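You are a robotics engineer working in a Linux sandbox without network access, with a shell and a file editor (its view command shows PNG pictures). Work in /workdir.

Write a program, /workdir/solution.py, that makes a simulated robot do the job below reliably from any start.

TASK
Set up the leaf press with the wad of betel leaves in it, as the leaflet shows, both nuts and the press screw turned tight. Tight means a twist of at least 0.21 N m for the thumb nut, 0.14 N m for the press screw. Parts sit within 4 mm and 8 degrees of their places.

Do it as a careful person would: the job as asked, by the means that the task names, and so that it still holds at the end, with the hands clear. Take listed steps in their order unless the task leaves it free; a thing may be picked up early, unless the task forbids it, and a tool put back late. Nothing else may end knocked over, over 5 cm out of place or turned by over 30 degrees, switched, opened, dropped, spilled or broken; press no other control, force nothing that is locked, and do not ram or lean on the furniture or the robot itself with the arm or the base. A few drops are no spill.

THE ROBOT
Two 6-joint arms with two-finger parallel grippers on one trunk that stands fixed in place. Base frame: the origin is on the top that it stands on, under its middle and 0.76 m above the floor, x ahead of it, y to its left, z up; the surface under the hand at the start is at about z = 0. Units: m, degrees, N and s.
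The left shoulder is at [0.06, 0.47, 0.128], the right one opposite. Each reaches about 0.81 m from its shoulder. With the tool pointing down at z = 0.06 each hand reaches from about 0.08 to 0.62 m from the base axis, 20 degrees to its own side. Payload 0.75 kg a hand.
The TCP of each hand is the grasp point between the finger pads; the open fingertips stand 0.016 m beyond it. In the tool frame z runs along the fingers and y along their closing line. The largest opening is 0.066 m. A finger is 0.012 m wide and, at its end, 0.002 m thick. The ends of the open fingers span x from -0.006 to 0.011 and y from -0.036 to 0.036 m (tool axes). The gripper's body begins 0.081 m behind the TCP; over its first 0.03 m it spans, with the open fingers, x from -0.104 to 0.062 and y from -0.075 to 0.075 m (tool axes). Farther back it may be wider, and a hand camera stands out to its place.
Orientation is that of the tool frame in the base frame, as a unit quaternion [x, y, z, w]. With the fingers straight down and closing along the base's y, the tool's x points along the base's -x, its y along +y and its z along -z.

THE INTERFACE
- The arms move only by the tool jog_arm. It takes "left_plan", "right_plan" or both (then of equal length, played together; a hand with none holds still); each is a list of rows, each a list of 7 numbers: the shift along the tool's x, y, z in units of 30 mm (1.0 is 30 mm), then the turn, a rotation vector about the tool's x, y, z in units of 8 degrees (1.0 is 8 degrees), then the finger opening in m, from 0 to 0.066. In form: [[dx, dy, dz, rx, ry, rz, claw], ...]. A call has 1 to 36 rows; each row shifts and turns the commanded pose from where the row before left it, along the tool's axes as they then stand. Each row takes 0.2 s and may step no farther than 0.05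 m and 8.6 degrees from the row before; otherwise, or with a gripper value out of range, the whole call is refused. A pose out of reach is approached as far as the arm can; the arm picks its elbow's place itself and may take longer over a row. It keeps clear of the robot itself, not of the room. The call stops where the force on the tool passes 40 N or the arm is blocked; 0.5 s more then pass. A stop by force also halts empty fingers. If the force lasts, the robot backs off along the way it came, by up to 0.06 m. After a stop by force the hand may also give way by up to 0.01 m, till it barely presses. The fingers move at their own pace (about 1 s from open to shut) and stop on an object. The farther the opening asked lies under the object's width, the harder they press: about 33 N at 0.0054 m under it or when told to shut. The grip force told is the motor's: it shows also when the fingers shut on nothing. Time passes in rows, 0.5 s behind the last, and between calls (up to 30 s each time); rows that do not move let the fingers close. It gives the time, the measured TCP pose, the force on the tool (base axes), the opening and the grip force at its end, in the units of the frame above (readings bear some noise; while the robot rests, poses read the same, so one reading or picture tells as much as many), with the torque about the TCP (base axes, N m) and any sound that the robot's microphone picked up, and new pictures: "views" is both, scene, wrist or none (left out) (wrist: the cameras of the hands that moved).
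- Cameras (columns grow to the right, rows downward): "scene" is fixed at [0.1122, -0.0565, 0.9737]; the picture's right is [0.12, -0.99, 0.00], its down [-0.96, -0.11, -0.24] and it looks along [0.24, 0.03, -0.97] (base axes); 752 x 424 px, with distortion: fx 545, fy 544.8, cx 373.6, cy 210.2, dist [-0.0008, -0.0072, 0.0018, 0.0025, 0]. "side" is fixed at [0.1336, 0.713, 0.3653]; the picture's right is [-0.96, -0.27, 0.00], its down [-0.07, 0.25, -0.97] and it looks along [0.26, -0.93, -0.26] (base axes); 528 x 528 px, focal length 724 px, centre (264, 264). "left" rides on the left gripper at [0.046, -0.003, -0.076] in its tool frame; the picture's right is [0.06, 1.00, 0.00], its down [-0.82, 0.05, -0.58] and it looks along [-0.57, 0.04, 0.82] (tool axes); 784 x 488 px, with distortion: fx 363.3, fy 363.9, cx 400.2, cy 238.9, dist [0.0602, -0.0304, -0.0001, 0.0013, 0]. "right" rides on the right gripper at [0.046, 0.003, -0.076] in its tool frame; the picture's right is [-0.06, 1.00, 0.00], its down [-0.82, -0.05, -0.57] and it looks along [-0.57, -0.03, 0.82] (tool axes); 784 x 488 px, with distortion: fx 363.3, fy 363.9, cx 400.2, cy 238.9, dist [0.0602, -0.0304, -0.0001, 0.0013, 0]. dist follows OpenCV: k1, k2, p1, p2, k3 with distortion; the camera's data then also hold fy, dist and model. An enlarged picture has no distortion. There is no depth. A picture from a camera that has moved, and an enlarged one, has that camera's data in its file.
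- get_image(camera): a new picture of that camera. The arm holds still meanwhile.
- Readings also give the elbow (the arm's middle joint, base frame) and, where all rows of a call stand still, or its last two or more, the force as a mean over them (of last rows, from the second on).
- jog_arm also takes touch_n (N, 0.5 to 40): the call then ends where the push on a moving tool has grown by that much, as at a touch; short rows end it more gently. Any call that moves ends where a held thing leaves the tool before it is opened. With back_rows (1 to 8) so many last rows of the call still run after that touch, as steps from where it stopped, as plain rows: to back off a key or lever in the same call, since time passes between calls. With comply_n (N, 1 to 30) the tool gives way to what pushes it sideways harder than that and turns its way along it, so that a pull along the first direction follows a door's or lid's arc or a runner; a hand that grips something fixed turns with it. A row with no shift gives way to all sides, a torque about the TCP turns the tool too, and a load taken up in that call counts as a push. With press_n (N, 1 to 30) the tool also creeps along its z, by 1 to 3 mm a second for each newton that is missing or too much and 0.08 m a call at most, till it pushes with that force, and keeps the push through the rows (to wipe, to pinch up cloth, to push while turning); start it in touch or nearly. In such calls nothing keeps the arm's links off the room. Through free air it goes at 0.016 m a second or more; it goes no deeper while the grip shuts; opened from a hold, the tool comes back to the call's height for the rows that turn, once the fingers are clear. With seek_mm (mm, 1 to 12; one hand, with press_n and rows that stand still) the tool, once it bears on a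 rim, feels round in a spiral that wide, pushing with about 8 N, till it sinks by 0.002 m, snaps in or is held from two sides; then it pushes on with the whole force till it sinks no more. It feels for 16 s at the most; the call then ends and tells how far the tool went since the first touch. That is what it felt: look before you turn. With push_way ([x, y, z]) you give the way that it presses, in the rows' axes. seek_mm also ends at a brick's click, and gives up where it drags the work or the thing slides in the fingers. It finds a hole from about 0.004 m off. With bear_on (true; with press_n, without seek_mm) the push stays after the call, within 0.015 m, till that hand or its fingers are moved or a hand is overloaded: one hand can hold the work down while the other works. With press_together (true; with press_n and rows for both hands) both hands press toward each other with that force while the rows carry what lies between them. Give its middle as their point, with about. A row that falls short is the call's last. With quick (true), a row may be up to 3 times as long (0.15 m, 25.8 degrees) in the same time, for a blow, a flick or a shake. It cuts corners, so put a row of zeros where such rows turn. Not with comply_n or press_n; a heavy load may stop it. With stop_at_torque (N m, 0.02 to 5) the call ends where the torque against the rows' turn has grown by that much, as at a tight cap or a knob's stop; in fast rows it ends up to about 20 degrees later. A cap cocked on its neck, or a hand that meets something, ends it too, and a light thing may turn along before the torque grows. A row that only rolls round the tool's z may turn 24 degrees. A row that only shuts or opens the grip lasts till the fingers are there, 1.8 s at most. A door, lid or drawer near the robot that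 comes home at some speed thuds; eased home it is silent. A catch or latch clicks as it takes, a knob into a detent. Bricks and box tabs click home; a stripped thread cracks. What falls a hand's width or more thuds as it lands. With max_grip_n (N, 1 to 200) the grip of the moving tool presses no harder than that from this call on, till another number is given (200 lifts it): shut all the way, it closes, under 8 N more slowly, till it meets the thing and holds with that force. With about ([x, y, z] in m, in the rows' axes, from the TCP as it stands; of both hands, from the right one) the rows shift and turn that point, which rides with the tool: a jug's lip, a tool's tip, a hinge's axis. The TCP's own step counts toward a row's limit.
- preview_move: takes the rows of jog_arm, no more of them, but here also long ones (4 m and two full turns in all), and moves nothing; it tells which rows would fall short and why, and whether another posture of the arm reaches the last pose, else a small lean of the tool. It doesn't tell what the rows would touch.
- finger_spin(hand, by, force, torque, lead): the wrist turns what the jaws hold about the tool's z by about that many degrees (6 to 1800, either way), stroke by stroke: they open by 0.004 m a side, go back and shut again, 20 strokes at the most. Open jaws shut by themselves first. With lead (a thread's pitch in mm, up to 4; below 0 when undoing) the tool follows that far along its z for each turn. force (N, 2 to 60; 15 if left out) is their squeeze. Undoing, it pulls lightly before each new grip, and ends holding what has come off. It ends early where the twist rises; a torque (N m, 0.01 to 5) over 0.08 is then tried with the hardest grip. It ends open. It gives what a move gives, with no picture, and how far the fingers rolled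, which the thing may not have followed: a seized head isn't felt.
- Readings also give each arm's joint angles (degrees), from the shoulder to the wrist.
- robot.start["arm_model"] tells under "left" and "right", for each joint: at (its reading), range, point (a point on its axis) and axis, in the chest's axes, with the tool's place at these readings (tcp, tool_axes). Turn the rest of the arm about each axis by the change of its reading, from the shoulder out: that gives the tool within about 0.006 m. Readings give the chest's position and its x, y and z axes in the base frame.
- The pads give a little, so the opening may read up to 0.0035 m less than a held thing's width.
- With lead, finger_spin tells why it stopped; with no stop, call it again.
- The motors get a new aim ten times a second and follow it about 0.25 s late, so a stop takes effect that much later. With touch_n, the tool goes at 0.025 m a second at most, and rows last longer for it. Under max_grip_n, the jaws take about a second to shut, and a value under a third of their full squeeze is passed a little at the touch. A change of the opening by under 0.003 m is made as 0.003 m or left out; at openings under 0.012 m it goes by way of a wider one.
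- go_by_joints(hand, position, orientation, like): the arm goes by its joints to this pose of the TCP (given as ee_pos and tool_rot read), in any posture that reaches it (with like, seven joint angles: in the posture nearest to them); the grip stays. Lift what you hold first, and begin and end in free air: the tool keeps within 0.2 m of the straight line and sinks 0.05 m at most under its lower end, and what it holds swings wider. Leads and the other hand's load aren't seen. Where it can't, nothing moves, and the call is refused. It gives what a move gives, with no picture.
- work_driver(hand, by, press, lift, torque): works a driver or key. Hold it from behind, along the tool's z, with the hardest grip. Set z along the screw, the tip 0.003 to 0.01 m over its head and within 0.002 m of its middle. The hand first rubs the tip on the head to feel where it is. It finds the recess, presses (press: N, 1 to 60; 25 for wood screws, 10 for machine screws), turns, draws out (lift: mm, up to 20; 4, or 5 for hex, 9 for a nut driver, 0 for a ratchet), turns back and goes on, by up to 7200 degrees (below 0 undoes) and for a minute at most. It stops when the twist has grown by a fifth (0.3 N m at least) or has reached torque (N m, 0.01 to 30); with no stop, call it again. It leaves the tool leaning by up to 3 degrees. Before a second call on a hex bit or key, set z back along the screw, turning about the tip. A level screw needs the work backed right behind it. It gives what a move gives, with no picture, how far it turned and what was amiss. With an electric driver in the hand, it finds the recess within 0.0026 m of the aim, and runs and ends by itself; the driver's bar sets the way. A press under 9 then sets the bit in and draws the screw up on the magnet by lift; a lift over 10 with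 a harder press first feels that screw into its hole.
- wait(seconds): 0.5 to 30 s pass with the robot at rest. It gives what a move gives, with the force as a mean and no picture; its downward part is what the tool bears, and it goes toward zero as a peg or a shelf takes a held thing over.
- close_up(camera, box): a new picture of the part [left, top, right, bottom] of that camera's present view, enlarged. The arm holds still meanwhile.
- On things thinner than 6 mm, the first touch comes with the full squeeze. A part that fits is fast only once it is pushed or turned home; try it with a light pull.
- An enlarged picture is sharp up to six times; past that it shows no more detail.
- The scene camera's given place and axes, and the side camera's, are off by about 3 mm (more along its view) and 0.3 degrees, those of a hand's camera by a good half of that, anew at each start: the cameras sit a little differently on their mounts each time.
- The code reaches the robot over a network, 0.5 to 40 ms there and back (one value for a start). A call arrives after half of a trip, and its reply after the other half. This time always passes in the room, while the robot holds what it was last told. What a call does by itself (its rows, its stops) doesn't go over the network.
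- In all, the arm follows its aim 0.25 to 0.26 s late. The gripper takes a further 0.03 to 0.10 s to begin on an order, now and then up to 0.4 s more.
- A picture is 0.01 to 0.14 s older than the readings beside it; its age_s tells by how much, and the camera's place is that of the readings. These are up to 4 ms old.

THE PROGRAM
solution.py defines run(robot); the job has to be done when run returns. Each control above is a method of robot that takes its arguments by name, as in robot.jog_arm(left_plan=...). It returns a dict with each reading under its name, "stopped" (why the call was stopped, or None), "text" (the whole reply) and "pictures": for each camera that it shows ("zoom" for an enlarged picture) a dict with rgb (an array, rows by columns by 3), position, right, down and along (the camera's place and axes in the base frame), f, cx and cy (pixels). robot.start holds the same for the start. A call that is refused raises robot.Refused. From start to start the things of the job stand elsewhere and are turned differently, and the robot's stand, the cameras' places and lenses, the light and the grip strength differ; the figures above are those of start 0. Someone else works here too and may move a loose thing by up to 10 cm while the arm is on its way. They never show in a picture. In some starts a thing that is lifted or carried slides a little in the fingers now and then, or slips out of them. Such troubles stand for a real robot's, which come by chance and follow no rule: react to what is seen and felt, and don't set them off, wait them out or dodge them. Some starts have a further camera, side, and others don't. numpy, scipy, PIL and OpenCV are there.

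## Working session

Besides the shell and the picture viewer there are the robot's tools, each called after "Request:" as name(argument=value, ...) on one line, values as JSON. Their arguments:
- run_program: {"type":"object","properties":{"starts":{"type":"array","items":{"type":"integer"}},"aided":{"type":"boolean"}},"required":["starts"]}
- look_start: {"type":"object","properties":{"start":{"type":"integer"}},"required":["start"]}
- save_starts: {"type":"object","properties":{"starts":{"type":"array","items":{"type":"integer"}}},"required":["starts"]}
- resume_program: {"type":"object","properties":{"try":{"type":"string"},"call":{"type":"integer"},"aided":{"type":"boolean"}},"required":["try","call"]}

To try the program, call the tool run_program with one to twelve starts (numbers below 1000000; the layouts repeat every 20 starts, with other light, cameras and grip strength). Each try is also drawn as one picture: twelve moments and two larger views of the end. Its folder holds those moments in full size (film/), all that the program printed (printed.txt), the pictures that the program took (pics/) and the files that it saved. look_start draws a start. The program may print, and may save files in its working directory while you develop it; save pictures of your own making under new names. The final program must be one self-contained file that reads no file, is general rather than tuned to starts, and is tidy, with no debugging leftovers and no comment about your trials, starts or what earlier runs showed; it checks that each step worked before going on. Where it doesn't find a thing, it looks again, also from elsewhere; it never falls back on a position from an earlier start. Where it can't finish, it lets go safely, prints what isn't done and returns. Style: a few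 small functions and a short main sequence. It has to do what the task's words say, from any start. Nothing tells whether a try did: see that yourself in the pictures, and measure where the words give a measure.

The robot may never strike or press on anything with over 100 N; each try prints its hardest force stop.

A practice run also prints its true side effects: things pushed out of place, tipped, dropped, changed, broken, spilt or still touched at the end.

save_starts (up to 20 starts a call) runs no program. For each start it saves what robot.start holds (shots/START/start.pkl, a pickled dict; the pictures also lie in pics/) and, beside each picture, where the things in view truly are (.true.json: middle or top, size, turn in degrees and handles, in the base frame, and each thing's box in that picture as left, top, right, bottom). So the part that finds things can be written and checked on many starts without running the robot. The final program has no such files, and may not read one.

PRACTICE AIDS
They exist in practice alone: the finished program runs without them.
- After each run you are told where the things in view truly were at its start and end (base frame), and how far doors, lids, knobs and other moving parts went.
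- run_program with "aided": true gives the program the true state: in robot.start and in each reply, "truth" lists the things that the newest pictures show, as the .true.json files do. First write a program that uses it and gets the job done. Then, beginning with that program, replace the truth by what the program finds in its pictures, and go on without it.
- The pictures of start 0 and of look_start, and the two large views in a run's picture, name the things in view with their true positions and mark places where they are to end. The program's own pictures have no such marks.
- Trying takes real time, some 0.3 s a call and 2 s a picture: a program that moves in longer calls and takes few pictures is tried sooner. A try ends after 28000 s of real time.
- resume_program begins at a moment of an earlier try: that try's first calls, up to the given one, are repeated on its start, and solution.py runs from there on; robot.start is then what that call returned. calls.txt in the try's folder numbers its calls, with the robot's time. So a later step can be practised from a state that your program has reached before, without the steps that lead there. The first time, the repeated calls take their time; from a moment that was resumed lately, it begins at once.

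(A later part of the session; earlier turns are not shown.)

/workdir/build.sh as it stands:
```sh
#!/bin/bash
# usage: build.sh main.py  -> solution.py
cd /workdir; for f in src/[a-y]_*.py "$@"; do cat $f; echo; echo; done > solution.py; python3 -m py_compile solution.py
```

Request:
run_program(starts=[251,252,253,254,255,256], aided=false)

```text
start 251: the program ran to its end; ended at 1322 s after 816 calls; force stops 0; side effects: none; picture: runs/071_start251/film.png
truly, at the start (base frame, m): leaf press frame middle [0.35, 0.033, 0.072], turned -88.0 degrees; juice beaker middle [0.213, 0.254, 0.034], turned -66.0 degrees; strainer basket middle [0.33, 0.25, 0.033], turned -90.0 degrees; betel leaf wad middle [0.403, 0.227, 0.017], turned 67.0 degrees; piston middle [0.472, 0.281, 0.03], turned -90.0 degrees; crossbar middle [0.242, -0.158, 0.021], turned 78.0 degrees; thumb nut middle [0.35, -0.098, 0.015], turned -117.0 degrees; thumb nut middle [0.301, -0.101, 0.015], turned -94.0 degrees; press screw middle [0.464, -0.144, 0.029], turned -29.0 degrees; crossbar board middle [0.338, -0.134, 0.017], turned -94.0 degrees; steel cup of fennel seeds middle [0.38, -0.25, 0.02], turned -90.0 degrees; strainer board middle [0.355, 0.25, 0.004], turned -90.0 degrees; steel cup of rock sugar middle [0.47, -0.255, 0.02], turned -90.0 degrees; steel cup of cardamom pods middle [0.415, -0.335, 0.02], turned -90.0 degrees; fresh betel leaf middle [0.397, 0.416, 0.005], its own corners [[0.359, 0.455, 0.005], [0.345, 0.406, 0.006], [0.402, 0.39, 0.005], [0.416, 0.437, 0.004]], 100% lying open; fresh betel leaf middle [0.321, 0.455, 0.005], its own corners [[0.297, 0.398, 0.004], [0.355, 0.404, 0.005], [0.325, 0.52, 0.004], [0.321, 0.52, 0.004]],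 100% lying open
truly, at the end (base frame, m): leaf press frame middle [0.35, 0.034, 0.072], turned -88.0 degrees; juice beaker middle [0.35, 0.034, 0.042], turned -96.0 degrees; strainer basket middle [0.351, 0.034, 0.063], turned -86.0 degrees; betel leaf wad middle [0.352, 0.034, 0.051], turned 13.0 degrees; piston middle [0.352, 0.035, 0.082], turned -131.0 degrees; crossbar middle [0.35, 0.034, 0.124], turned -88.0 degrees; thumb nut middle [0.348, 0.096, 0.134], turned -125.0 degrees; thumb nut middle [0.351, -0.028, 0.134], turned -115.0 degrees; press screw middle [0.35, 0.034, 0.138], turned -43.0 degrees; side plate middle [0.31, -0.535, 0.01], turned -90.0 degrees; fresh betel leaf middle [0.321, 0.455, 0.005], its own corners [[0.297, 0.398, 0.004], [0.355, 0.404, 0.005], [0.325, 0.52, 0.004], [0.321, 0.52, 0.004]], 100% lying open; steel thali middle [0.37, 0.46, 0.012], turned -90.0 degrees; fresh betel leaf middle [0.399, 0.494, 0.005], its own corners [[0.341, 0.511, 0.004], [0.356, 0.452, 0.006], [0.412, 0.462, 0.005], [0.395, 0.529, 0.004]], 100% lying open; fresh betel leaf middle [0.397, 0.416, 0.005], its own corners [[0.359, 0.455, 0.005], [0.345, 0.406, 0.006], [0.402, 0.39, 0.005], [0.416, 0.437, 0.004]], 100% lying open; steel cup of cardamom pods middle [0.415, -0.335, 0.02], turned -90.0 degrees; napkin middle [0.31, 0.685, 0.002], its own corners [[0.233, 0.753, 0.001], [0.232, 0.747, 0.002], [0.237, 0.748, 0.003], [0.239, 0.75, 0.004]], 27% lying open
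Trying again: the basket has slid in the fingers.
Trying again: the fingers don't get round the nut.

start 252: the program ran to its end; ended at 1425 s after 866 calls; force stops 0; side effects: none; picture: runs/071_start252/film.png
truly, at the start (base frame, m): leaf press frame middle [0.325, 0.062, 0.072], turned -89.0 degrees; juice beaker middle [0.24, 0.25, 0.034], turned -90.0 degrees; strainer basket middle [0.342, 0.212, 0.033], turned 83.0 degrees; betel leaf wad middle [0.425, 0.278, 0.017], turned 87.0 degrees; piston middle [0.505, 0.238, 0.03], turned -75.0 degrees; crossbar middle [0.249, -0.135, 0.021], turned -86.0 degrees; thumb nut middle [0.361, -0.074, 0.012], turned -151.0 degrees; thumb nut middle [0.426, -0.172, 0.015], turned -98.0 degrees; press screw middle [0.461, -0.094, 0.029], turned -130.0 degrees; strainer board middle [0.355, 0.25, 0.004], turned -90.0 degrees; fresh betel leaf middle [0.397, 0.416, 0.005], its own corners [[0.359, 0.455, 0.005], [0.345, 0.406, 0.006], [0.402, 0.39, 0.005], [0.416, 0.437, 0.004]], 100% lying open; crossbar board middle [0.346, -0.133, 0.017], turned -89.0 degrees; fresh betel leaf middle [0.321, 0.455, 0.005], its own corners [[0.297, 0.398, 0.004], [0.355, 0.404, 0.005], [0.325, 0.52, 0.004], [0.321, 0.52, 0.004]], 100% lying open; steel thali middle [0.37, 0.46, 0.012], turned -90.0 degrees; fresh betel leaf middle [0.399, 0.494, 0.005], its own corners [[0.341, 0.511, 0.004], [0.356, 0.452, 0.006], [0.412, 0.462, 0.005], [0.395, 0.529, 0.004]], 100% lying open; steel tumbler middle [0.615, 0.415, 0.049], turned -90.0 degrees
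truly, at the end (base frame, m): leaf press frame middle [0.324, 0.065, 0.072], turned -86.0 degrees; juice beaker middle [0.322, 0.065, 0.042], turned -50.0 degrees; strainer basket middle [0.322, 0.065, 0.063], turned 105.0 degrees; betel leaf wad middle [0.323, 0.065, 0.051], turned 87.0 degrees; piston middle [0.322, 0.066, 0.082], turned -84.0 degrees; crossbar middle [0.324, 0.066, 0.124], turned -86.0 degrees; thumb nut middle [0.32, 0.127, 0.134], turned -177.0 degrees; thumb nut middle [0.327, 0.003, 0.134], turned -98.0 degrees; press screw middle [0.324, 0.066, 0.138], turned -70.0 degrees; fresh betel leaf middle [0.321, 0.455, 0.005], its own corners [[0.297, 0.398, 0.004], [0.355, 0.404, 0.005], [0.325, 0.52, 0.004], [0.321, 0.52, 0.004]], 100% lying open; side plate middle [0.31, -0.535, 0.01], turned -90.0 degrees; steel thali middle [0.37, 0.46, 0.012], turned -90.0 degrees; fresh betel leaf middle [0.399, 0.494, 0.005], its own corners [[0.341, 0.511, 0.004], [0.356, 0.452, 0.006], [0.412, 0.462, 0.005], [0.395, 0.529, 0.004]], 100% lying open; fresh betel leaf middle [0.397, 0.416, 0.005], its own corners [[0.359, 0.455, 0.005], [0.345, 0.406, 0.006], [0.402, 0.39, 0.005], [0.416, 0.437, 0.004]], 100% lying open; steel cup of cardamom pods middle [0.415, -0.335, 0.02], turned -90.0 degrees; napkin middle [0.31, 0.685, 0.002], its own corners [[0.233, 0.753, 0.001], [0.232, 0.747, 0.002], [0.237, 0.748, 0.003], [0.239, 0.75, 0.004]], 27% lying open

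start 253: the program ran to its end; ended at 1261 s after 765 calls; force stops 0; side effects: none; picture: runs/071_start253/film.png
truly, at the start (base frame, m): leaf press frame middle [0.277, -0.048, 0.072], turned -97.0 degrees; juice beaker middle [0.131, 0.13, 0.031], turned -77.0 degrees; strainer basket middle [0.25, 0.151, 0.033], turned -5.0 degrees; betel leaf wad middle [0.348, 0.178, 0.017], turned 11.0 degrees; piston middle [0.435, 0.084, 0.027], turned -151.0 degrees; crossbar middle [0.204, -0.263, 0.025], turned -2.0 degrees; thumb nut middle [0.182, -0.175, 0.011], turned 161.0 degrees; thumb nut middle [0.393, -0.264, 0.015], turned -130.0 degrees; press screw middle [0.312, -0.201, 0.029], turned 88.0 degrees; crossbar board middle [0.274, -0.237, 0.017], turned -92.0 degrees; steel cup of fennel seeds middle [0.33, -0.35, 0.02], turned -90.0 degrees; steel cup of rock sugar middle [0.42, -0.355, 0.02], turned -90.0 degrees; strainer board middle [0.305, 0.15, 0.004], turned -90.0 degrees; steel cup of cardamom pods middle [0.365, -0.435, 0.02], turned -90.0 degrees; leaflet middle [0.597, -0.082, 0.133], turned -90.0 degrees; lid middle [0.55, -0.48, 0.093], turned -102.0 degrees
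truly, at the end (base frame, m): leaf press frame middle [0.28, -0.052, 0.072], turned -99.0 degrees; juice beaker middle [0.28, -0.052, 0.042], turned -30.0 degrees; strainer basket middle [0.28, -0.051, 0.063], turned 14.0 degrees; betel leaf wad middle [0.28, -0.05, 0.051], turned -163.0 degrees; piston middle [0.28, -0.051, 0.082], turned 176.0 degrees; crossbar middle [0.279, -0.053, 0.124], turned -99.0 degrees; thumb nut middle [0.29, 0.01, 0.134], turned 149.0 degrees; thumb nut middle [0.269, -0.113, 0.134], turned -135.0 degrees; press screw middle [0.279, -0.053, 0.138], turned -59.0 degrees; steel cup of cardamom pods middle [0.365, -0.435, 0.02], turned -90.0 degrees; napkin middle [0.26, 0.585, 0.002], its own corners [[0.183, 0.653, 0.001], [0.182, 0.647, 0.002], [0.187, 0.648, 0.003], [0.189, 0.65, 0.004]], 27% lying open; steel cup of fennel seeds middle [0.33, -0.35, 0.02], turned -90.0 degrees; fresh betel leaf middle [0.349, 0.394, 0.005], its own corners [[0.291, 0.411, 0.004], [0.306, 0.352, 0.006], [0.362, 0.362, 0.005], [0.345, 0.429, 0.004]], 100% lying open; fresh betel leaf middle [0.271, 0.355, 0.005], its own corners [[0.247, 0.298, 0.004], [0.305, 0.304, 0.005], [0.275, 0.42, 0.004], [0.271, 0.42, 0.004]], 100% lying open; steel thali middle [0.32, 0.36, 0.012], turned -90.0 degrees; side plate middle [0.26, -0.635, 0.01], turned -90.0 degrees

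start 254: the program ran to its end; ended at 1275 s after 780 calls; force stops 0; side effects: none; picture: runs/071_start254/film.png
truly, at the start (base frame, m): leaf press frame middle [0.277, 0.015, 0.072], turned -95.0 degrees; juice beaker middle [0.151, 0.132, 0.031], turned 27.0 degrees; strainer basket middle [0.253, 0.195, 0.033], turned -114.0 degrees; betel leaf wad middle [0.355, 0.149, 0.017], turned -11.0 degrees; piston middle [0.425, 0.2, 0.03], turned -90.0 degrees; crossbar middle [0.235, -0.216, 0.025], turned 0.0 degrees; thumb nut middle [0.317, -0.126, 0.008], turned 41.0 degrees; thumb nut middle [0.24, -0.166, 0.015], turned -62.0 degrees; press screw middle [0.434, -0.195, 0.029], turned 157.0 degrees; strainer board middle [0.305, 0.2, 0.004], turned -90.0 degrees; crossbar board middle [0.305, -0.188, 0.017], turned -90.0 degrees; leaflet middle [0.587, -0.051, 0.133], turned -91.0 degrees; steel cup of fennel seeds middle [0.33, -0.3, 0.02], turned -90.0 degrees; steel cup of rock sugar middle [0.42, -0.305, 0.02], turned -90.0 degrees; fresh betel leaf middle [0.347, 0.366, 0.005], its own corners [[0.309, 0.405, 0.005], [0.295, 0.356, 0.006], [0.352, 0.34, 0.005], [0.366, 0.387, 0.004]], 100% lying open; fresh betel leaf middle [0.271, 0.405, 0.005], its own corners [[0.247, 0.348, 0.004], [0.305, 0.354, 0.005], [0.274, 0.47, 0.004], [0.271, 0.47, 0.004]], 100% lying open
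truly, at the end (base frame, m): leaf press frame middle [0.28, 0.011, 0.072], turned -99.0 degrees; juice beaker middle [0.28, 0.012, 0.042], turned 37.0 degrees; strainer basket middle [0.281, 0.012, 0.063], turned -69.0 degrees; betel leaf wad middle [0.281, 0.013, 0.051], turned 11.0 degrees; piston middle [0.281, 0.012, 0.082], turned -109.0 degrees; crossbar middle [0.281, 0.01, 0.124], turned -99.0 degrees; thumb nut middle [0.29, 0.073, 0.134], turned 36.0 degrees; thumb nut middle [0.27, -0.05, 0.134], turned -95.0 degrees; press screw middle [0.281, 0.01, 0.138], turned -135.0 degrees; fresh betel leaf middle [0.271, 0.405, 0.005], its own corners [[0.247, 0.348, 0.004], [0.305, 0.354, 0.005], [0.274, 0.47, 0.004], [0.271, 0.47, 0.004]], 100% lying open; steel thali middle [0.32, 0.41, 0.012], turned -90.0 degrees; fresh betel leaf middle [0.349, 0.444, 0.005], its own corners [[0.291, 0.461, 0.004], [0.306, 0.402, 0.006], [0.362, 0.412, 0.005], [0.345, 0.479, 0.004]], 100% lying open; side plate middle [0.26, -0.585, 0.01], turned -90.0 degrees; steel cup of cardamom pods middle [0.365, -0.385, 0.02], turned -90.0 degrees; fresh betel leaf middle [0.347, 0.366, 0.005], its own corners [[0.309, 0.405, 0.005], [0.295, 0.356, 0.006], [0.352, 0.34, 0.005], [0.366, 0.387, 0.004]], 100% lying open; napkin middle [0.26, 0.635, 0.002], its own corners [[0.183, 0.703, 0.001], [0.182, 0.697, 0.002], [0.187, 0.698, 0.003], [0.189, 0.7, 0.004]], 27% lying open
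Trying again: the fingers don't get round the nut.

start 255: the program ran to its end; ended at 1303 s after 822 calls; force stops 0; side effects: none; picture: runs/071_start255/film.png
truly, at the start (base frame, m): leaf press frame middle [0.289, 0.022, 0.072], turned -99.0 degrees; juice beaker middle [0.177, 0.182, 0.034], turned -139.0 degrees; strainer basket middle [0.278, 0.21, 0.033], turned -102.0 degrees; betel leaf wad middle [0.351, 0.171, 0.017], turned 139.0 degrees; piston middle [0.456, 0.173, 0.03], turned -176.0 degrees; crossbar middle [0.25, -0.18, 0.015], turned -90.0 degrees; thumb nut middle [0.323, -0.223, 0.015], turned 64.0 degrees; thumb nut middle [0.31, -0.138, 0.015], turned 17.0 degrees; press screw middle [0.381, -0.213, 0.029], turned 140.0 degrees; crossbar board middle [0.305, -0.188, 0.017], turned -90.0 degrees; strainer board middle [0.305, 0.2, 0.004], turned -90.0 degrees; steel cup of fennel seeds middle [0.33, -0.3, 0.02], turned -90.0 degrees; steel cup of rock sugar middle [0.42, -0.305, 0.02], turned -90.0 degrees; steel cup of cardamom pods middle [0.365, -0.385, 0.02], turned -90.0 degrees; fresh betel leaf middle [0.347, 0.366, 0.005], its own corners [[0.309, 0.405, 0.005], [0.295, 0.356, 0.006], [0.352, 0.34, 0.005], [0.366, 0.387, 0.004]], 100% lying open; fresh betel leaf middle [0.271, 0.405, 0.005], its own corners [[0.247, 0.348, 0.004], [0.305, 0.354, 0.005], [0.275, 0.47, 0.004], [0.271, 0.47, 0.004]], 100% lying open
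truly, at the end (base frame, m): leaf press frame middle [0.29, 0.02, 0.072], turned -102.0 degrees; juice beaker middle [0.29, 0.02, 0.042], turned -151.0 degrees; strainer basket middle [0.291, 0.02, 0.063], turned -76.0 degrees; betel leaf wad middle [0.291, 0.019, 0.051], turned 92.0 degrees; piston middle [0.292, 0.02, 0.082], turned 173.0 degrees; crossbar middle [0.29, 0.019, 0.124], turned 78.0 degrees; thumb nut middle [0.277, -0.04, 0.134], turned 116.0 degrees; thumb nut middle [0.303, 0.081, 0.134], turned 12.0 degrees; press screw middle [0.29, 0.019, 0.138], turned -98.0 degrees; fresh betel leaf middle [0.271, 0.405, 0.005], its own corners [[0.247, 0.348, 0.004], [0.305, 0.354, 0.005], [0.275, 0.47, 0.004], [0.271, 0.47, 0.004]], 100% lying open; fresh betel leaf middle [0.349, 0.444, 0.005], its own corners [[0.291, 0.461, 0.004], [0.306, 0.402, 0.006], [0.362, 0.412, 0.005], [0.345, 0.479, 0.004]], 100% lying open; side plate middle [0.26, -0.585, 0.01], turned -90.0 degrees; steel thali middle [0.32, 0.41, 0.012], turned -90.0 degrees; steel cup of cardamom pods middle [0.365, -0.385, 0.02], turned -90.0 degrees; fresh betel leaf middle [0.347, 0.366, 0.005], its own corners [[0.309, 0.405, 0.005], [0.295, 0.356, 0.006], [0.352, 0.34, 0.005], [0.366, 0.387, 0.004]], 100% lying open; steel cup of fennel seeds middle [0.33, -0.3, 0.02], turned -90.0 degrees
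Trying again: the nut doesn't go in.
Trying again: the nut doesn't go in.

start 256: the program ran to its end; ended at 1354 s after 828 calls; force stops 0; side effects: none; picture: runs/071_start256/film.png
truly, at the start (base frame, m): leaf press frame middle [0.301, -0.105, 0.072], turned -99.0 degrees; juice beaker middle [0.232, 0.09, 0.034], turned -41.0 degrees; strainer basket middle [0.335, 0.036, 0.03], turned 83.0 degrees; betel leaf wad middle [0.409, 0.074, 0.017], turned 31.0 degrees; piston middle [0.354, 0.125, 0.03], turned 179.0 degrees; crossbar middle [0.205, -0.331, 0.019], turned -10.0 degrees; thumb nut middle [0.267, -0.252, 0.015], turned -15.0 degrees; thumb nut middle [0.511, -0.248, 0.015], turned -162.0 degrees; press screw middle [0.404, -0.19, 0.031], turned 43.0 degrees; crossbar board middle [0.355, -0.288, 0.017], turned -90.0 degrees; steel cup of fennel seeds middle [0.38, -0.4, 0.02], turned -90.0 degrees; strainer board middle [0.358, 0.099, 0.004], turned -90.0 degrees; steel cup of rock sugar middle [0.47, -0.405, 0.02], turned -90.0 degrees; steel cup of cardamom pods middle [0.415, -0.485, 0.02], turned -90.0 degrees; leaflet middle [0.646, -0.129, 0.133], turned -92.0 degrees; lid middle [0.6, -0.53, 0.093], turned -102.0 degrees
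truly, at the end (base frame, m): leaf press frame middle [0.301, -0.105, 0.072], turned -99.0 degrees; juice beaker middle [0.301, -0.106, 0.042], turned -21.0 degrees; strainer basket middle [0.302, -0.105, 0.063], turned 60.0 degrees; betel leaf wad middle [0.302, -0.104, 0.051], turned -47.0 degrees; piston middle [0.302, -0.106, 0.082], turned 131.0 degrees; crossbar middle [0.301, -0.105, 0.124], turned -99.0 degrees; thumb nut middle [0.311, -0.044, 0.134], turned 8.0 degrees; thumb nut middle [0.291, -0.166, 0.134], turned -132.0 degrees; press screw middle [0.301, -0.105, 0.138], turned 69.0 degrees; napkin middle [0.31, 0.535, 0.002], its own corners [[0.233, 0.603, 0.001], [0.232, 0.597, 0.002], [0.237, 0.598, 0.003], [0.239, 0.6, 0.004]], 27% lying open; steel cup of fennel seeds middle [0.38, -0.4, 0.02], turned -90.0 degrees; steel cup of cardamom pods middle [0.415, -0.485, 0.02], turned -90.0 degrees; fresh betel leaf middle [0.399, 0.344, 0.005], its own corners [[0.341, 0.361, 0.004], [0.356, 0.302, 0.006], [0.412, 0.312, 0.005], [0.395, 0.379, 0.004]], 100% lying open; fresh betel leaf middle [0.321, 0.305, 0.005], its own corners [[0.297, 0.248, 0.004], [0.355, 0.254, 0.005], [0.324, 0.37, 0.004], [0.321, 0.37, 0.004]], 100% lying open; steel thali middle [0.37, 0.31, 0.012], turned -90.0 degrees; crossbar board middle [0.355, -0.288, 0.017], turned -90.0 degrees
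Trying again: the nut doesn't go in.
```

```bash
cd /workdir; md5sum solution.py; cp solution.py /tmp/sol_before.py; ./build.sh >/dev/null 2>&1; md5sum solution.py; cmp solution.py /tmp/sol_before.py && echo same; wc solution.py; ls runs | tail -8
```

```text
b64756ff84ba2c50d6a299743f2b3c3b  solution.py
b64756ff84ba2c50d6a299743f2b3c3b  solution.py
same
 1870 13078 98003 solution.py
070_start220
070_start233
071_start251
071_start252
071_start253
071_start254
071_start255
071_start256
```

Request:
run_program(starts=[257,258,259,260,261,262])

```text
start 257: the program ran to its end; ended at 1555 s after 909 calls; force stops 0; side effects: none; picture: runs/072_start257/film.png
truly, at the start (base frame, m): leaf press frame middle [0.296, -0.051, 0.072], turned -112.0 degrees; juice beaker middle [0.189, 0.117, 0.034], turned 93.0 degrees; strainer basket middle [0.296, 0.136, 0.033], turned -89.0 degrees; betel leaf wad middle [0.364, 0.12, 0.017], turned 173.0 degrees; piston middle [0.44, 0.138, 0.03], turned -89.0 degrees; crossbar middle [0.197, -0.296, 0.016], turned 0.0 degrees; thumb nut middle [0.154, -0.176, 0.008], turned -31.0 degrees; thumb nut middle [0.438, -0.285, 0.015], turned 89.0 degrees; press screw middle [0.341, -0.2, 0.029], turned 103.0 degrees; strainer board middle [0.32, 0.136, 0.004], turned -89.0 degrees; crossbar board middle [0.305, -0.238, 0.017], turned -90.0 degrees; steel cup of fennel seeds middle [0.33, -0.35, 0.02], turned -90.0 degrees; fresh betel leaf middle [0.347, 0.316, 0.005], its own corners [[0.309, 0.355, 0.005], [0.295, 0.306, 0.006], [0.352, 0.29, 0.005], [0.366, 0.337, 0.004]], 100% lying open; steel cup of rock sugar middle [0.42, -0.355, 0.02], turned -90.0 degrees; leaflet middle [0.599, -0.105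, 0.133], turned -91.0 degrees; fresh betel leaf middle [0.271, 0.355, 0.005], its own corners [[0.247, 0.298, 0.004], [0.305, 0.304, 0.005], [0.275, 0.42, 0.004], [0.271, 0.42, 0.004]], 100% lying open
truly, at the end (base frame, m): leaf press frame middle [0.301, -0.059, 0.072], turned -119.0 degrees; juice beaker middle [0.302, -0.06, 0.042], turned 88.0 degrees; strainer basket middle [0.301, -0.059, 0.063], turned -172.0 degrees; betel leaf wad middle [0.302, -0.058, 0.051], turned -155.0 degrees; piston middle [0.302, -0.06, 0.082], turned -100.0 degrees; crossbar middle [0.301, -0.061, 0.124], turned 61.0 degrees; thumb nut middle [0.331, -0.005, 0.134], turned -87.0 degrees; thumb nut middle [0.271, -0.114, 0.134], turned 18.0 degrees; press screw middle [0.301, -0.061, 0.138], turned 1.0 degrees; steel cup of cardamom pods middle [0.365, -0.435, 0.02], turned -90.0 degrees; steel cup of fennel seeds middle [0.33, -0.35, 0.02], turned -90.0 degrees; napkin middle [0.26, 0.585, 0.002], its own corners [[0.183, 0.653, 0.001], [0.182, 0.647, 0.002], [0.187, 0.648, 0.003], [0.189, 0.65, 0.004]], 27% lying open; fresh betel leaf middle [0.349, 0.394, 0.005], its own corners [[0.291, 0.411, 0.004], [0.306, 0.352, 0.006], [0.362, 0.362, 0.005], [0.345, 0.429, 0.004]], 100% lying open; fresh betel leaf middle [0.271, 0.355, 0.005], its own corners [[0.247, 0.298, 0.004], [0.305, 0.304, 0.005], [0.275, 0.42, 0.004], [0.271, 0.42, 0.004]], 100% lying open; steel thali middle [0.32, 0.36, 0.012], turned -90.0 degrees; side plate middle [0.26, -0.635, 0.01], turned -90.0 degrees
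Trying again: the piston left the fingers.

start 258: the program ran to its end; ended at 1310 s after 817 calls; force stops 0; side effects: none; picture: runs/072_start258/film.png
truly, at the start (base frame, m): leaf press frame middle [0.248, 0.052, 0.072], turned -85.0 degrees; juice beaker middle [0.167, 0.209, 0.034], turned 96.0 degrees; strainer basket middle [0.258, 0.244, 0.033], turned -66.0 degrees; betel leaf wad middle [0.341, 0.202, 0.017], turned -117.0 degrees; piston middle [0.448, 0.243, 0.03], turned 119.0 degrees; crossbar middle [0.228, -0.169, 0.025], turned 3.0 degrees; thumb nut middle [0.179, -0.112, 0.015], turned -87.0 degrees; thumb nut middle [0.424, -0.115, 0.015], turned 84.0 degrees; press screw middle [0.246, -0.07, 0.018], turned 146.0 degrees; crossbar board middle [0.296, -0.137, 0.017], turned -87.0 degrees; strainer board middle [0.308, 0.237, 0.004], turned -94.0 degrees; steel cup of fennel seeds middle [0.33, -0.25, 0.02], turned -90.0 degrees; leaflet middle [0.598, -0.001, 0.133], turned -88.0 degrees; steel cup of rock sugar middle [0.42, -0.255, 0.02], turned -90.0 degrees; fresh betel leaf middle [0.347, 0.416, 0.005], its own corners [[0.309, 0.455, 0.005], [0.295, 0.406, 0.006], [0.352, 0.39, 0.005], [0.366, 0.437, 0.004]], 100% lying open; fresh betel leaf middle [0.271, 0.455, 0.005], its own corners [[0.247, 0.398, 0.004], [0.305, 0.404, 0.005], [0.275, 0.52, 0.004], [0.271, 0.52, 0.004]], 100% lying open
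truly, at the end (base frame, m): leaf press frame middle [0.259, 0.043, 0.072], turned -95.0 degrees; juice beaker middle [0.26, 0.042, 0.042], turned 143.0 degrees; strainer basket middle [0.26, 0.043, 0.063], turned -88.0 degrees; betel leaf wad middle [0.26, 0.043, 0.051], turned -111.0 degrees; piston middle [0.261, 0.043, 0.082], turned 97.0 degrees; crossbar middle [0.259, 0.043, 0.124], turned -95.0 degrees; thumb nut middle [0.254, -0.019, 0.134], turned -96.0 degrees; thumb nut middle [0.265, 0.104, 0.134], turned -11.0 degrees; press screw middle [0.259, 0.043, 0.138], turned 10.0 degrees; fresh betel leaf middle [0.271, 0.455, 0.005], its own corners [[0.247, 0.398, 0.004], [0.305, 0.404, 0.005], [0.275, 0.52, 0.004], [0.271, 0.52, 0.004]], 100% lying open; side plate middle [0.26, -0.535, 0.01], turned -90.0 degrees; steel thali middle [0.32, 0.46, 0.012], turned -90.0 degrees; fresh betel leaf middle [0.349, 0.494, 0.005], its own corners [[0.291, 0.511, 0.004], [0.306, 0.452, 0.006], [0.362, 0.462, 0.005], [0.345, 0.529, 0.004]], 100% lying open; fresh betel leaf middle [0.347, 0.416, 0.005], its own corners [[0.309, 0.455, 0.005], [0.295, 0.406, 0.006], [0.352, 0.39, 0.005], [0.366, 0.437, 0.004]], 100% lying open; steel cup of cardamom pods middle [0.365, -0.335, 0.02], turned -90.0 degrees; lid middle [0.51, -0.55, 0.059], turned -12.0 degrees
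Trying again: the nut isn't where it was.

start 259: the program ran to its end; ended at 1240 s after 758 calls; force stops 0; side effects: none; picture: runs/072_start259/film.png
truly, at the start (base frame, m): leaf press frame middle [0.25, -0.059, 0.072], turned 80.0 degrees; juice beaker middle [0.249, 0.131, 0.034], turned -86.0 degrees; strainer basket middle [0.343, 0.096, 0.033], turned -29.0 degrees; betel leaf wad middle [0.428, 0.126, 0.017], turned -14.0 degrees; piston middle [0.483, 0.146, 0.03], turned -86.0 degrees; crossbar middle [0.281, -0.261, 0.025], turned -1.0 degrees; thumb nut middle [0.487, -0.281, 0.015], turned 50.0 degrees; thumb nut middle [0.279, -0.188, 0.015], turned 114.0 degrees; press screw middle [0.398, -0.217, 0.029], turned 141.0 degrees; strainer board middle [0.364, 0.138, 0.004], turned -86.0 degrees; crossbar board middle [0.351, -0.234, 0.017], turned -91.0 degrees; fresh betel leaf middle [0.397, 0.316, 0.005], its own corners [[0.359, 0.355, 0.005], [0.345, 0.306, 0.006], [0.402, 0.29, 0.005], [0.416, 0.337, 0.004]], 100% lying open; fresh betel leaf middle [0.321, 0.355, 0.005], its own corners [[0.297, 0.298, 0.004], [0.355, 0.304, 0.005], [0.325, 0.42, 0.004], [0.321, 0.42, 0.004]], 100% lying open; steel thali middle [0.37, 0.36, 0.012], turned -90.0 degrees; steel cup of fennel seeds middle [0.38, -0.35, 0.02], turned -90.0 degrees; fresh betel leaf middle [0.399, 0.394, 0.005], its own corners [[0.341, 0.411, 0.004], [0.356, 0.352, 0.006], [0.412, 0.362, 0.005], [0.395, 0.429, 0.004]], 100% lying open
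truly, at the end (base frame, m): leaf press frame middle [0.25, -0.059, 0.072], turned 80.0 degrees; juice beaker middle [0.25, -0.06, 0.042], turned 96.0 degrees; strainer basket middle [0.249, -0.059, 0.063], turned -102.0 degrees; betel leaf wad middle [0.25, -0.06, 0.051], turned 34.0 degrees; piston middle [0.25, -0.059, 0.082], turned -147.0 degrees; crossbar middle [0.251, -0.059, 0.124], turned 80.0 degrees; thumb nut middle [0.26, 0.002, 0.134], turned 45.0 degrees; thumb nut middle [0.239, -0.121, 0.134], turned 116.0 degrees; press screw middle [0.251, -0.059, 0.138], turned 138.0 degrees; napkin middle [0.31, 0.585, 0.002], its own corners [[0.233, 0.653, 0.001], [0.232, 0.647, 0.002], [0.237, 0.648, 0.003], [0.239, 0.65, 0.004]], 27% lying open; fresh betel leaf middle [0.321, 0.355, 0.005], its own corners [[0.297, 0.298, 0.004], [0.355, 0.304, 0.005], [0.325, 0.42, 0.004], [0.321, 0.42, 0.004]], 100% lying open; steel cup of cardamom pods middle [0.415, -0.435, 0.02], turned -90.0 degrees; steel cup of fennel seeds middle [0.38, -0.35, 0.02], turned -90.0 degrees; fresh betel leaf middle [0.399, 0.394, 0.005], its own corners [[0.341, 0.411, 0.004], [0.356, 0.352, 0.006], [0.412, 0.362, 0.005], [0.395, 0.429, 0.004]], 100% lying open; steel thali middle [0.37, 0.36, 0.012], turned -90.0 degrees; side plate middle [0.31, -0.635, 0.01], turned -90.0 degrees
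Trying again: the nut doesn't go in.

start 260: the program ran to its end; ended at 1202 s after 752 calls; force stops 0; side effects: none; picture: runs/072_start260/film.png
truly, at the start (base frame, m): leaf press frame middle [0.325, -0.035, 0.072], turned -57.0 degrees; juice beaker middle [0.239, 0.132, 0.034], turned 110.0 degrees; strainer basket middle [0.321, 0.15, 0.033], turned -89.0 degrees; betel leaf wad middle [0.485, 0.178, 0.017], turned 10.0 degrees; piston middle [0.474, 0.084, 0.027], turned 63.0 degrees; crossbar middle [0.201, -0.274, 0.019], turned 168.0 degrees; thumb nut middle [0.378, -0.257, 0.015], turned 36.0 degrees; thumb nut middle [0.393, -0.191, 0.015], turned -28.0 degrees; press screw middle [0.5, -0.254, 0.029], turned 112.0 degrees; crossbar board middle [0.355, -0.238, 0.017], turned -90.0 degrees; strainer board middle [0.346, 0.15, 0.004], turned -89.0 degrees; steel cup of fennel seeds middle [0.38, -0.35, 0.02], turned -90.0 degrees; steel cup of rock sugar middle [0.47, -0.355, 0.02], turned -90.0 degrees; steel cup of cardamom pods middle [0.415, -0.435, 0.02], turned -90.0 degrees; fresh betel leaf middle [0.397, 0.316, 0.005], its own corners [[0.359, 0.355, 0.005], [0.345, 0.306, 0.006], [0.402, 0.29, 0.005], [0.416, 0.337, 0.004]], 100% lying open; fresh betel leaf middle [0.321, 0.355, 0.005], its own corners [[0.297, 0.298, 0.004], [0.355, 0.304, 0.005], [0.324, 0.42, 0.004], [0.321, 0.42, 0.004]], 100% lying open
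truly, at the end (base frame, m): leaf press frame middle [0.308, -0.041, 0.072], turned -45.0 degrees; juice beaker middle [0.308, -0.041, 0.042], turned 40.0 degrees; strainer basket middle [0.309, -0.041, 0.063], turned -163.0 degrees; betel leaf wad middle [0.309, -0.04, 0.051], turned -109.0 degrees; piston middle [0.308, -0.041, 0.082], turned 49.0 degrees; crossbar middle [0.308, -0.041, 0.124], turned 135.0 degrees; thumb nut middle [0.264, 0.003, 0.134], turned 93.0 degrees; thumb nut middle [0.351, -0.085, 0.134], turned -9.0 degrees; press screw middle [0.308, -0.041, 0.138], turned 4.0 degrees; fresh betel leaf middle [0.321, 0.355, 0.005], its own corners [[0.297, 0.298, 0.004], [0.355, 0.304, 0.005], [0.324, 0.42, 0.004], [0.321, 0.42, 0.004]], 100% lying open; napkin middle [0.31, 0.585, 0.002], its own corners [[0.233, 0.653, 0.001], [0.232, 0.647, 0.002], [0.237, 0.648, 0.003], [0.239, 0.65, 0.004]], 27% lying open; steel cup of cardamom pods middle [0.415, -0.435, 0.02], turned -90.0 degrees; fresh betel leaf middle [0.399, 0.394, 0.005], its own corners [[0.341, 0.411, 0.004], [0.356, 0.352, 0.006], [0.412, 0.362, 0.005], [0.395, 0.429, 0.004]], 100% lying open; steel thali middle [0.37, 0.36, 0.012], turned -90.0 degrees; side plate middle [0.31, -0.635, 0.01], turned -90.0 degrees; steel cup of fennel seeds middle [0.38, -0.35, 0.02], turned -90.0 degrees
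Trying again: the nut isn't where it was.

start 261: the program ran to its end; ended at 1382 s after 885 calls; force stops 0; side effects: none; picture: runs/072_start261/film.png
truly, at the start (base frame, m): leaf press frame middle [0.248, 0.055, 0.072], turned -96.0 degrees; juice beaker middle [0.17, 0.271, 0.034], turned -171.0 degrees; strainer basket middle [0.265, 0.208, 0.033], turned -23.0 degrees; betel leaf wad middle [0.355, 0.25, 0.017], turned -90.0 degrees; piston middle [0.44, 0.214, 0.03], turned -7.0 degrees; crossbar middle [0.248, -0.137, 0.015], turned 95.0 degrees; thumb nut middle [0.346, -0.171, 0.015], turned 7.0 degrees; thumb nut middle [0.401, -0.073, 0.01], turned -13.0 degrees; press screw middle [0.318, -0.087, 0.02], turned -78.0 degrees; strainer board middle [0.305, 0.25, 0.004], turned -90.0 degrees; crossbar board middle [0.305, -0.132, 0.017], turned -91.0 degrees; fresh betel leaf middle [0.347, 0.416, 0.005], its own corners [[0.309, 0.455, 0.005], [0.295, 0.406, 0.006], [0.352, 0.39, 0.005], [0.366, 0.437, 0.004]], 100% lying open; leaflet middle [0.592, -0.005, 0.133], turned -93.0 degrees; steel cup of fennel seeds middle [0.33, -0.25, 0.02], turned -90.0 degrees; fresh betel leaf middle [0.271, 0.455, 0.005], its own corners [[0.247, 0.398, 0.004], [0.305, 0.404, 0.005], [0.275, 0.52, 0.004], [0.271, 0.52, 0.004]], 100% lying open; steel thali middle [0.32, 0.46, 0.012], turned -90.0 degrees
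truly, at the end (base frame, m): leaf press frame middle [0.248, 0.055, 0.072], turned -96.0 degrees; juice beaker middle [0.249, 0.056, 0.042], turned -108.0 degrees; strainer basket middle [0.25, 0.056, 0.063], turned -56.0 degrees; betel leaf wad middle [0.25, 0.057, 0.051], turned -94.0 degrees; piston middle [0.25, 0.055, 0.082], turned -16.0 degrees; crossbar middle [0.248, 0.056, 0.124], turned 84.0 degrees; thumb nut middle [0.242, -0.006, 0.134], turned 27.0 degrees; thumb nut middle [0.254, 0.117, 0.134], turned -28.0 degrees; press screw middle [0.248, 0.056, 0.138], turned 47.0 degrees; fresh betel leaf middle [0.271, 0.455, 0.005], its own corners [[0.247, 0.398, 0.004], [0.305, 0.404, 0.005], [0.275, 0.52, 0.004], [0.271, 0.52, 0.004]], 100% lying open; side plate middle [0.26, -0.535, 0.01], turned -90.0 degrees; steel thali middle [0.32, 0.46, 0.012], turned -90.0 degrees; fresh betel leaf middle [0.349, 0.494, 0.005], its own corners [[0.291, 0.511, 0.004], [0.306, 0.452, 0.006], [0.362, 0.462, 0.005], [0.345, 0.529, 0.004]], 100% lying open; fresh betel leaf middle [0.347, 0.416, 0.005], its own corners [[0.309, 0.455, 0.005], [0.295, 0.406, 0.006], [0.352, 0.39, 0.005], [0.366, 0.437, 0.004]], 100% lying open; steel cup of cardamom pods middle [0.365, -0.335, 0.02], turned -90.0 degrees; napkin middle [0.26, 0.685, 0.002], its own corners [[0.183, 0.753, 0.001], [0.182, 0.747, 0.002], [0.187, 0.748, 0.003], [0.189, 0.75, 0.004]], 27% lying open
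Trying again: the crossbar has slid in the fingers.

start 262: the program ran to its end; ended at 1405 s after 852 calls; force stops 0; side effects: none; picture: runs/072_start262/film.png
truly, at the start (base frame, m): leaf press frame middle [0.342, -0.062, 0.072], turned -102.0 degrees; juice beaker middle [0.246, 0.085, 0.032], turned 153.0 degrees; strainer basket middle [0.33, 0.15, 0.033], turned -90.0 degrees; betel leaf wad middle [0.498, 0.185, 0.017], turned 174.0 degrees; piston middle [0.499, 0.125, 0.03], turned -124.0 degrees; crossbar middle [0.285, -0.266, 0.025], turned 0.0 degrees; thumb nut middle [0.186, -0.206, 0.008], turned 6.0 degrees; thumb nut middle [0.236, -0.186, 0.015], turned -56.0 degrees; press screw middle [0.481, -0.183, 0.029], turned 23.0 degrees; strainer board middle [0.355, 0.15, 0.004], turned -90.0 degrees; crossbar board middle [0.355, -0.238, 0.017], turned -90.0 degrees; steel cup of fennel seeds middle [0.38, -0.35, 0.02], turned -90.0 degrees; steel cup of rock sugar middle [0.47, -0.355, 0.02], turned -90.0 degrees; steel cup of cardamom pods middle [0.415, -0.435, 0.02], turned -90.0 degrees; fresh betel leaf middle [0.397, 0.316, 0.005], its own corners [[0.359, 0.355, 0.005], [0.345, 0.306, 0.006], [0.402, 0.29, 0.005], [0.416, 0.337, 0.004]], 100% lying open; fresh betel leaf middle [0.321, 0.355, 0.005], its own corners [[0.297, 0.298, 0.004], [0.355, 0.304, 0.005], [0.325, 0.42, 0.004], [0.321, 0.42, 0.004]], 100% lying open
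truly, at the end (base frame, m): leaf press frame middle [0.342, -0.063, 0.072], turned -102.0 degrees; juice beaker middle [0.342, -0.063, 0.042], turned 98.0 degrees; strainer basket middle [0.343, -0.063, 0.063], turned -27.0 degrees; betel leaf wad middle [0.343, -0.062, 0.051], turned 73.0 degrees; piston middle [0.344, -0.063, 0.082], turned -100.0 degrees; crossbar middle [0.342, -0.062, 0.124], turned -102.0 degrees; thumb nut middle [0.355, -0.002, 0.134], turned 19.0 degrees; thumb nut middle [0.329, -0.123, 0.134], turned -54.0 degrees; press screw middle [0.342, -0.062, 0.138], turned -173.0 degrees; napkin middle [0.31, 0.585, 0.002], its own corners [[0.233, 0.653, 0.001], [0.232, 0.647, 0.002], [0.237, 0.648, 0.003], [0.239, 0.65, 0.004]], 27% lying open; steel cup of cardamom pods middle [0.415, -0.435, 0.02], turned -90.0 degrees; fresh betel leaf middle [0.321, 0.355, 0.005], its own corners [[0.297, 0.298, 0.004], [0.355, 0.304, 0.005], [0.325, 0.42, 0.004], [0.321, 0.42, 0.004]], 100% lying open; steel cup of fennel seeds middle [0.38, -0.35, 0.02], turned -90.0 degrees; fresh betel leaf middle [0.399, 0.394, 0.005], its own corners [[0.341, 0.411, 0.004], [0.356, 0.352, 0.006], [0.412, 0.362, 0.005], [0.395, 0.429, 0.004]], 100% lying open; steel thali middle [0.37, 0.36, 0.012], turned -90.0 degrees; side plate middle [0.31, -0.635, 0.01], turned -90.0 degrees
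Trying again: the crossbar left the fingers.
```

```bash
cd /workdir; for s in 071_start251 071_start252 071_start253 071_start254 071_start255 071_start256 072_start257 072_start258 072_start259 072_start260 072_start261 072_start262; do echo "== $s"; cat runs/$s/printed.txt; done; ls runs/072_start257; head -5 runs/072_start257/calls.txt | cut -c1-300; grep -il "thud\|crack" runs/07[12]_*/*.txt; tail -12 runs/072_start257/calls.txt | cut -c1-300
```

```text
== 071_start251
Trying again: the basket has slid in the fingers.
Trying again: the fingers don't get round the nut.
== 071_start252
== 071_start253
== 071_start254
Trying again: the fingers don't get round the nut.
== 071_start255
Trying again: the nut doesn't go in.
Trying again: the nut doesn't go in.
== 071_start256
Trying again: the nut doesn't go in.
== 072_start257
Trying again: the piston left the fingers.
== 072_start258
Trying again: the nut isn't where it was.
== 072_start259
Trying again: the nut doesn't go in.
== 072_start260
Trying again: the nut isn't where it was.
== 072_start261
Trying again: the crossbar has slid in the fingers.
== 072_start262
Trying again: the crossbar left the fingers.
calls.txt
film
film.png
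pics
printed.txt
solution.py
1 4.6 s jog_arm
2 8.3 s jog_arm
3 8.3 s get_image
4 8.3 s close_up
5 8.3 s close_up
898 1532.5 s close_up
899 1532.5 s close_up
900 1532.5 s close_up
901 1532.5 s close_up
902 1542.0 s jog_arm
903 1543.3 s jog_arm
904 1543.3 s get_image
905 1546.0 s jog_arm
906 1546.0 s get_image
907 1548.1 s jog_arm
908 1549.4 s jog_arm
909 1554.6 s jog_arm
```

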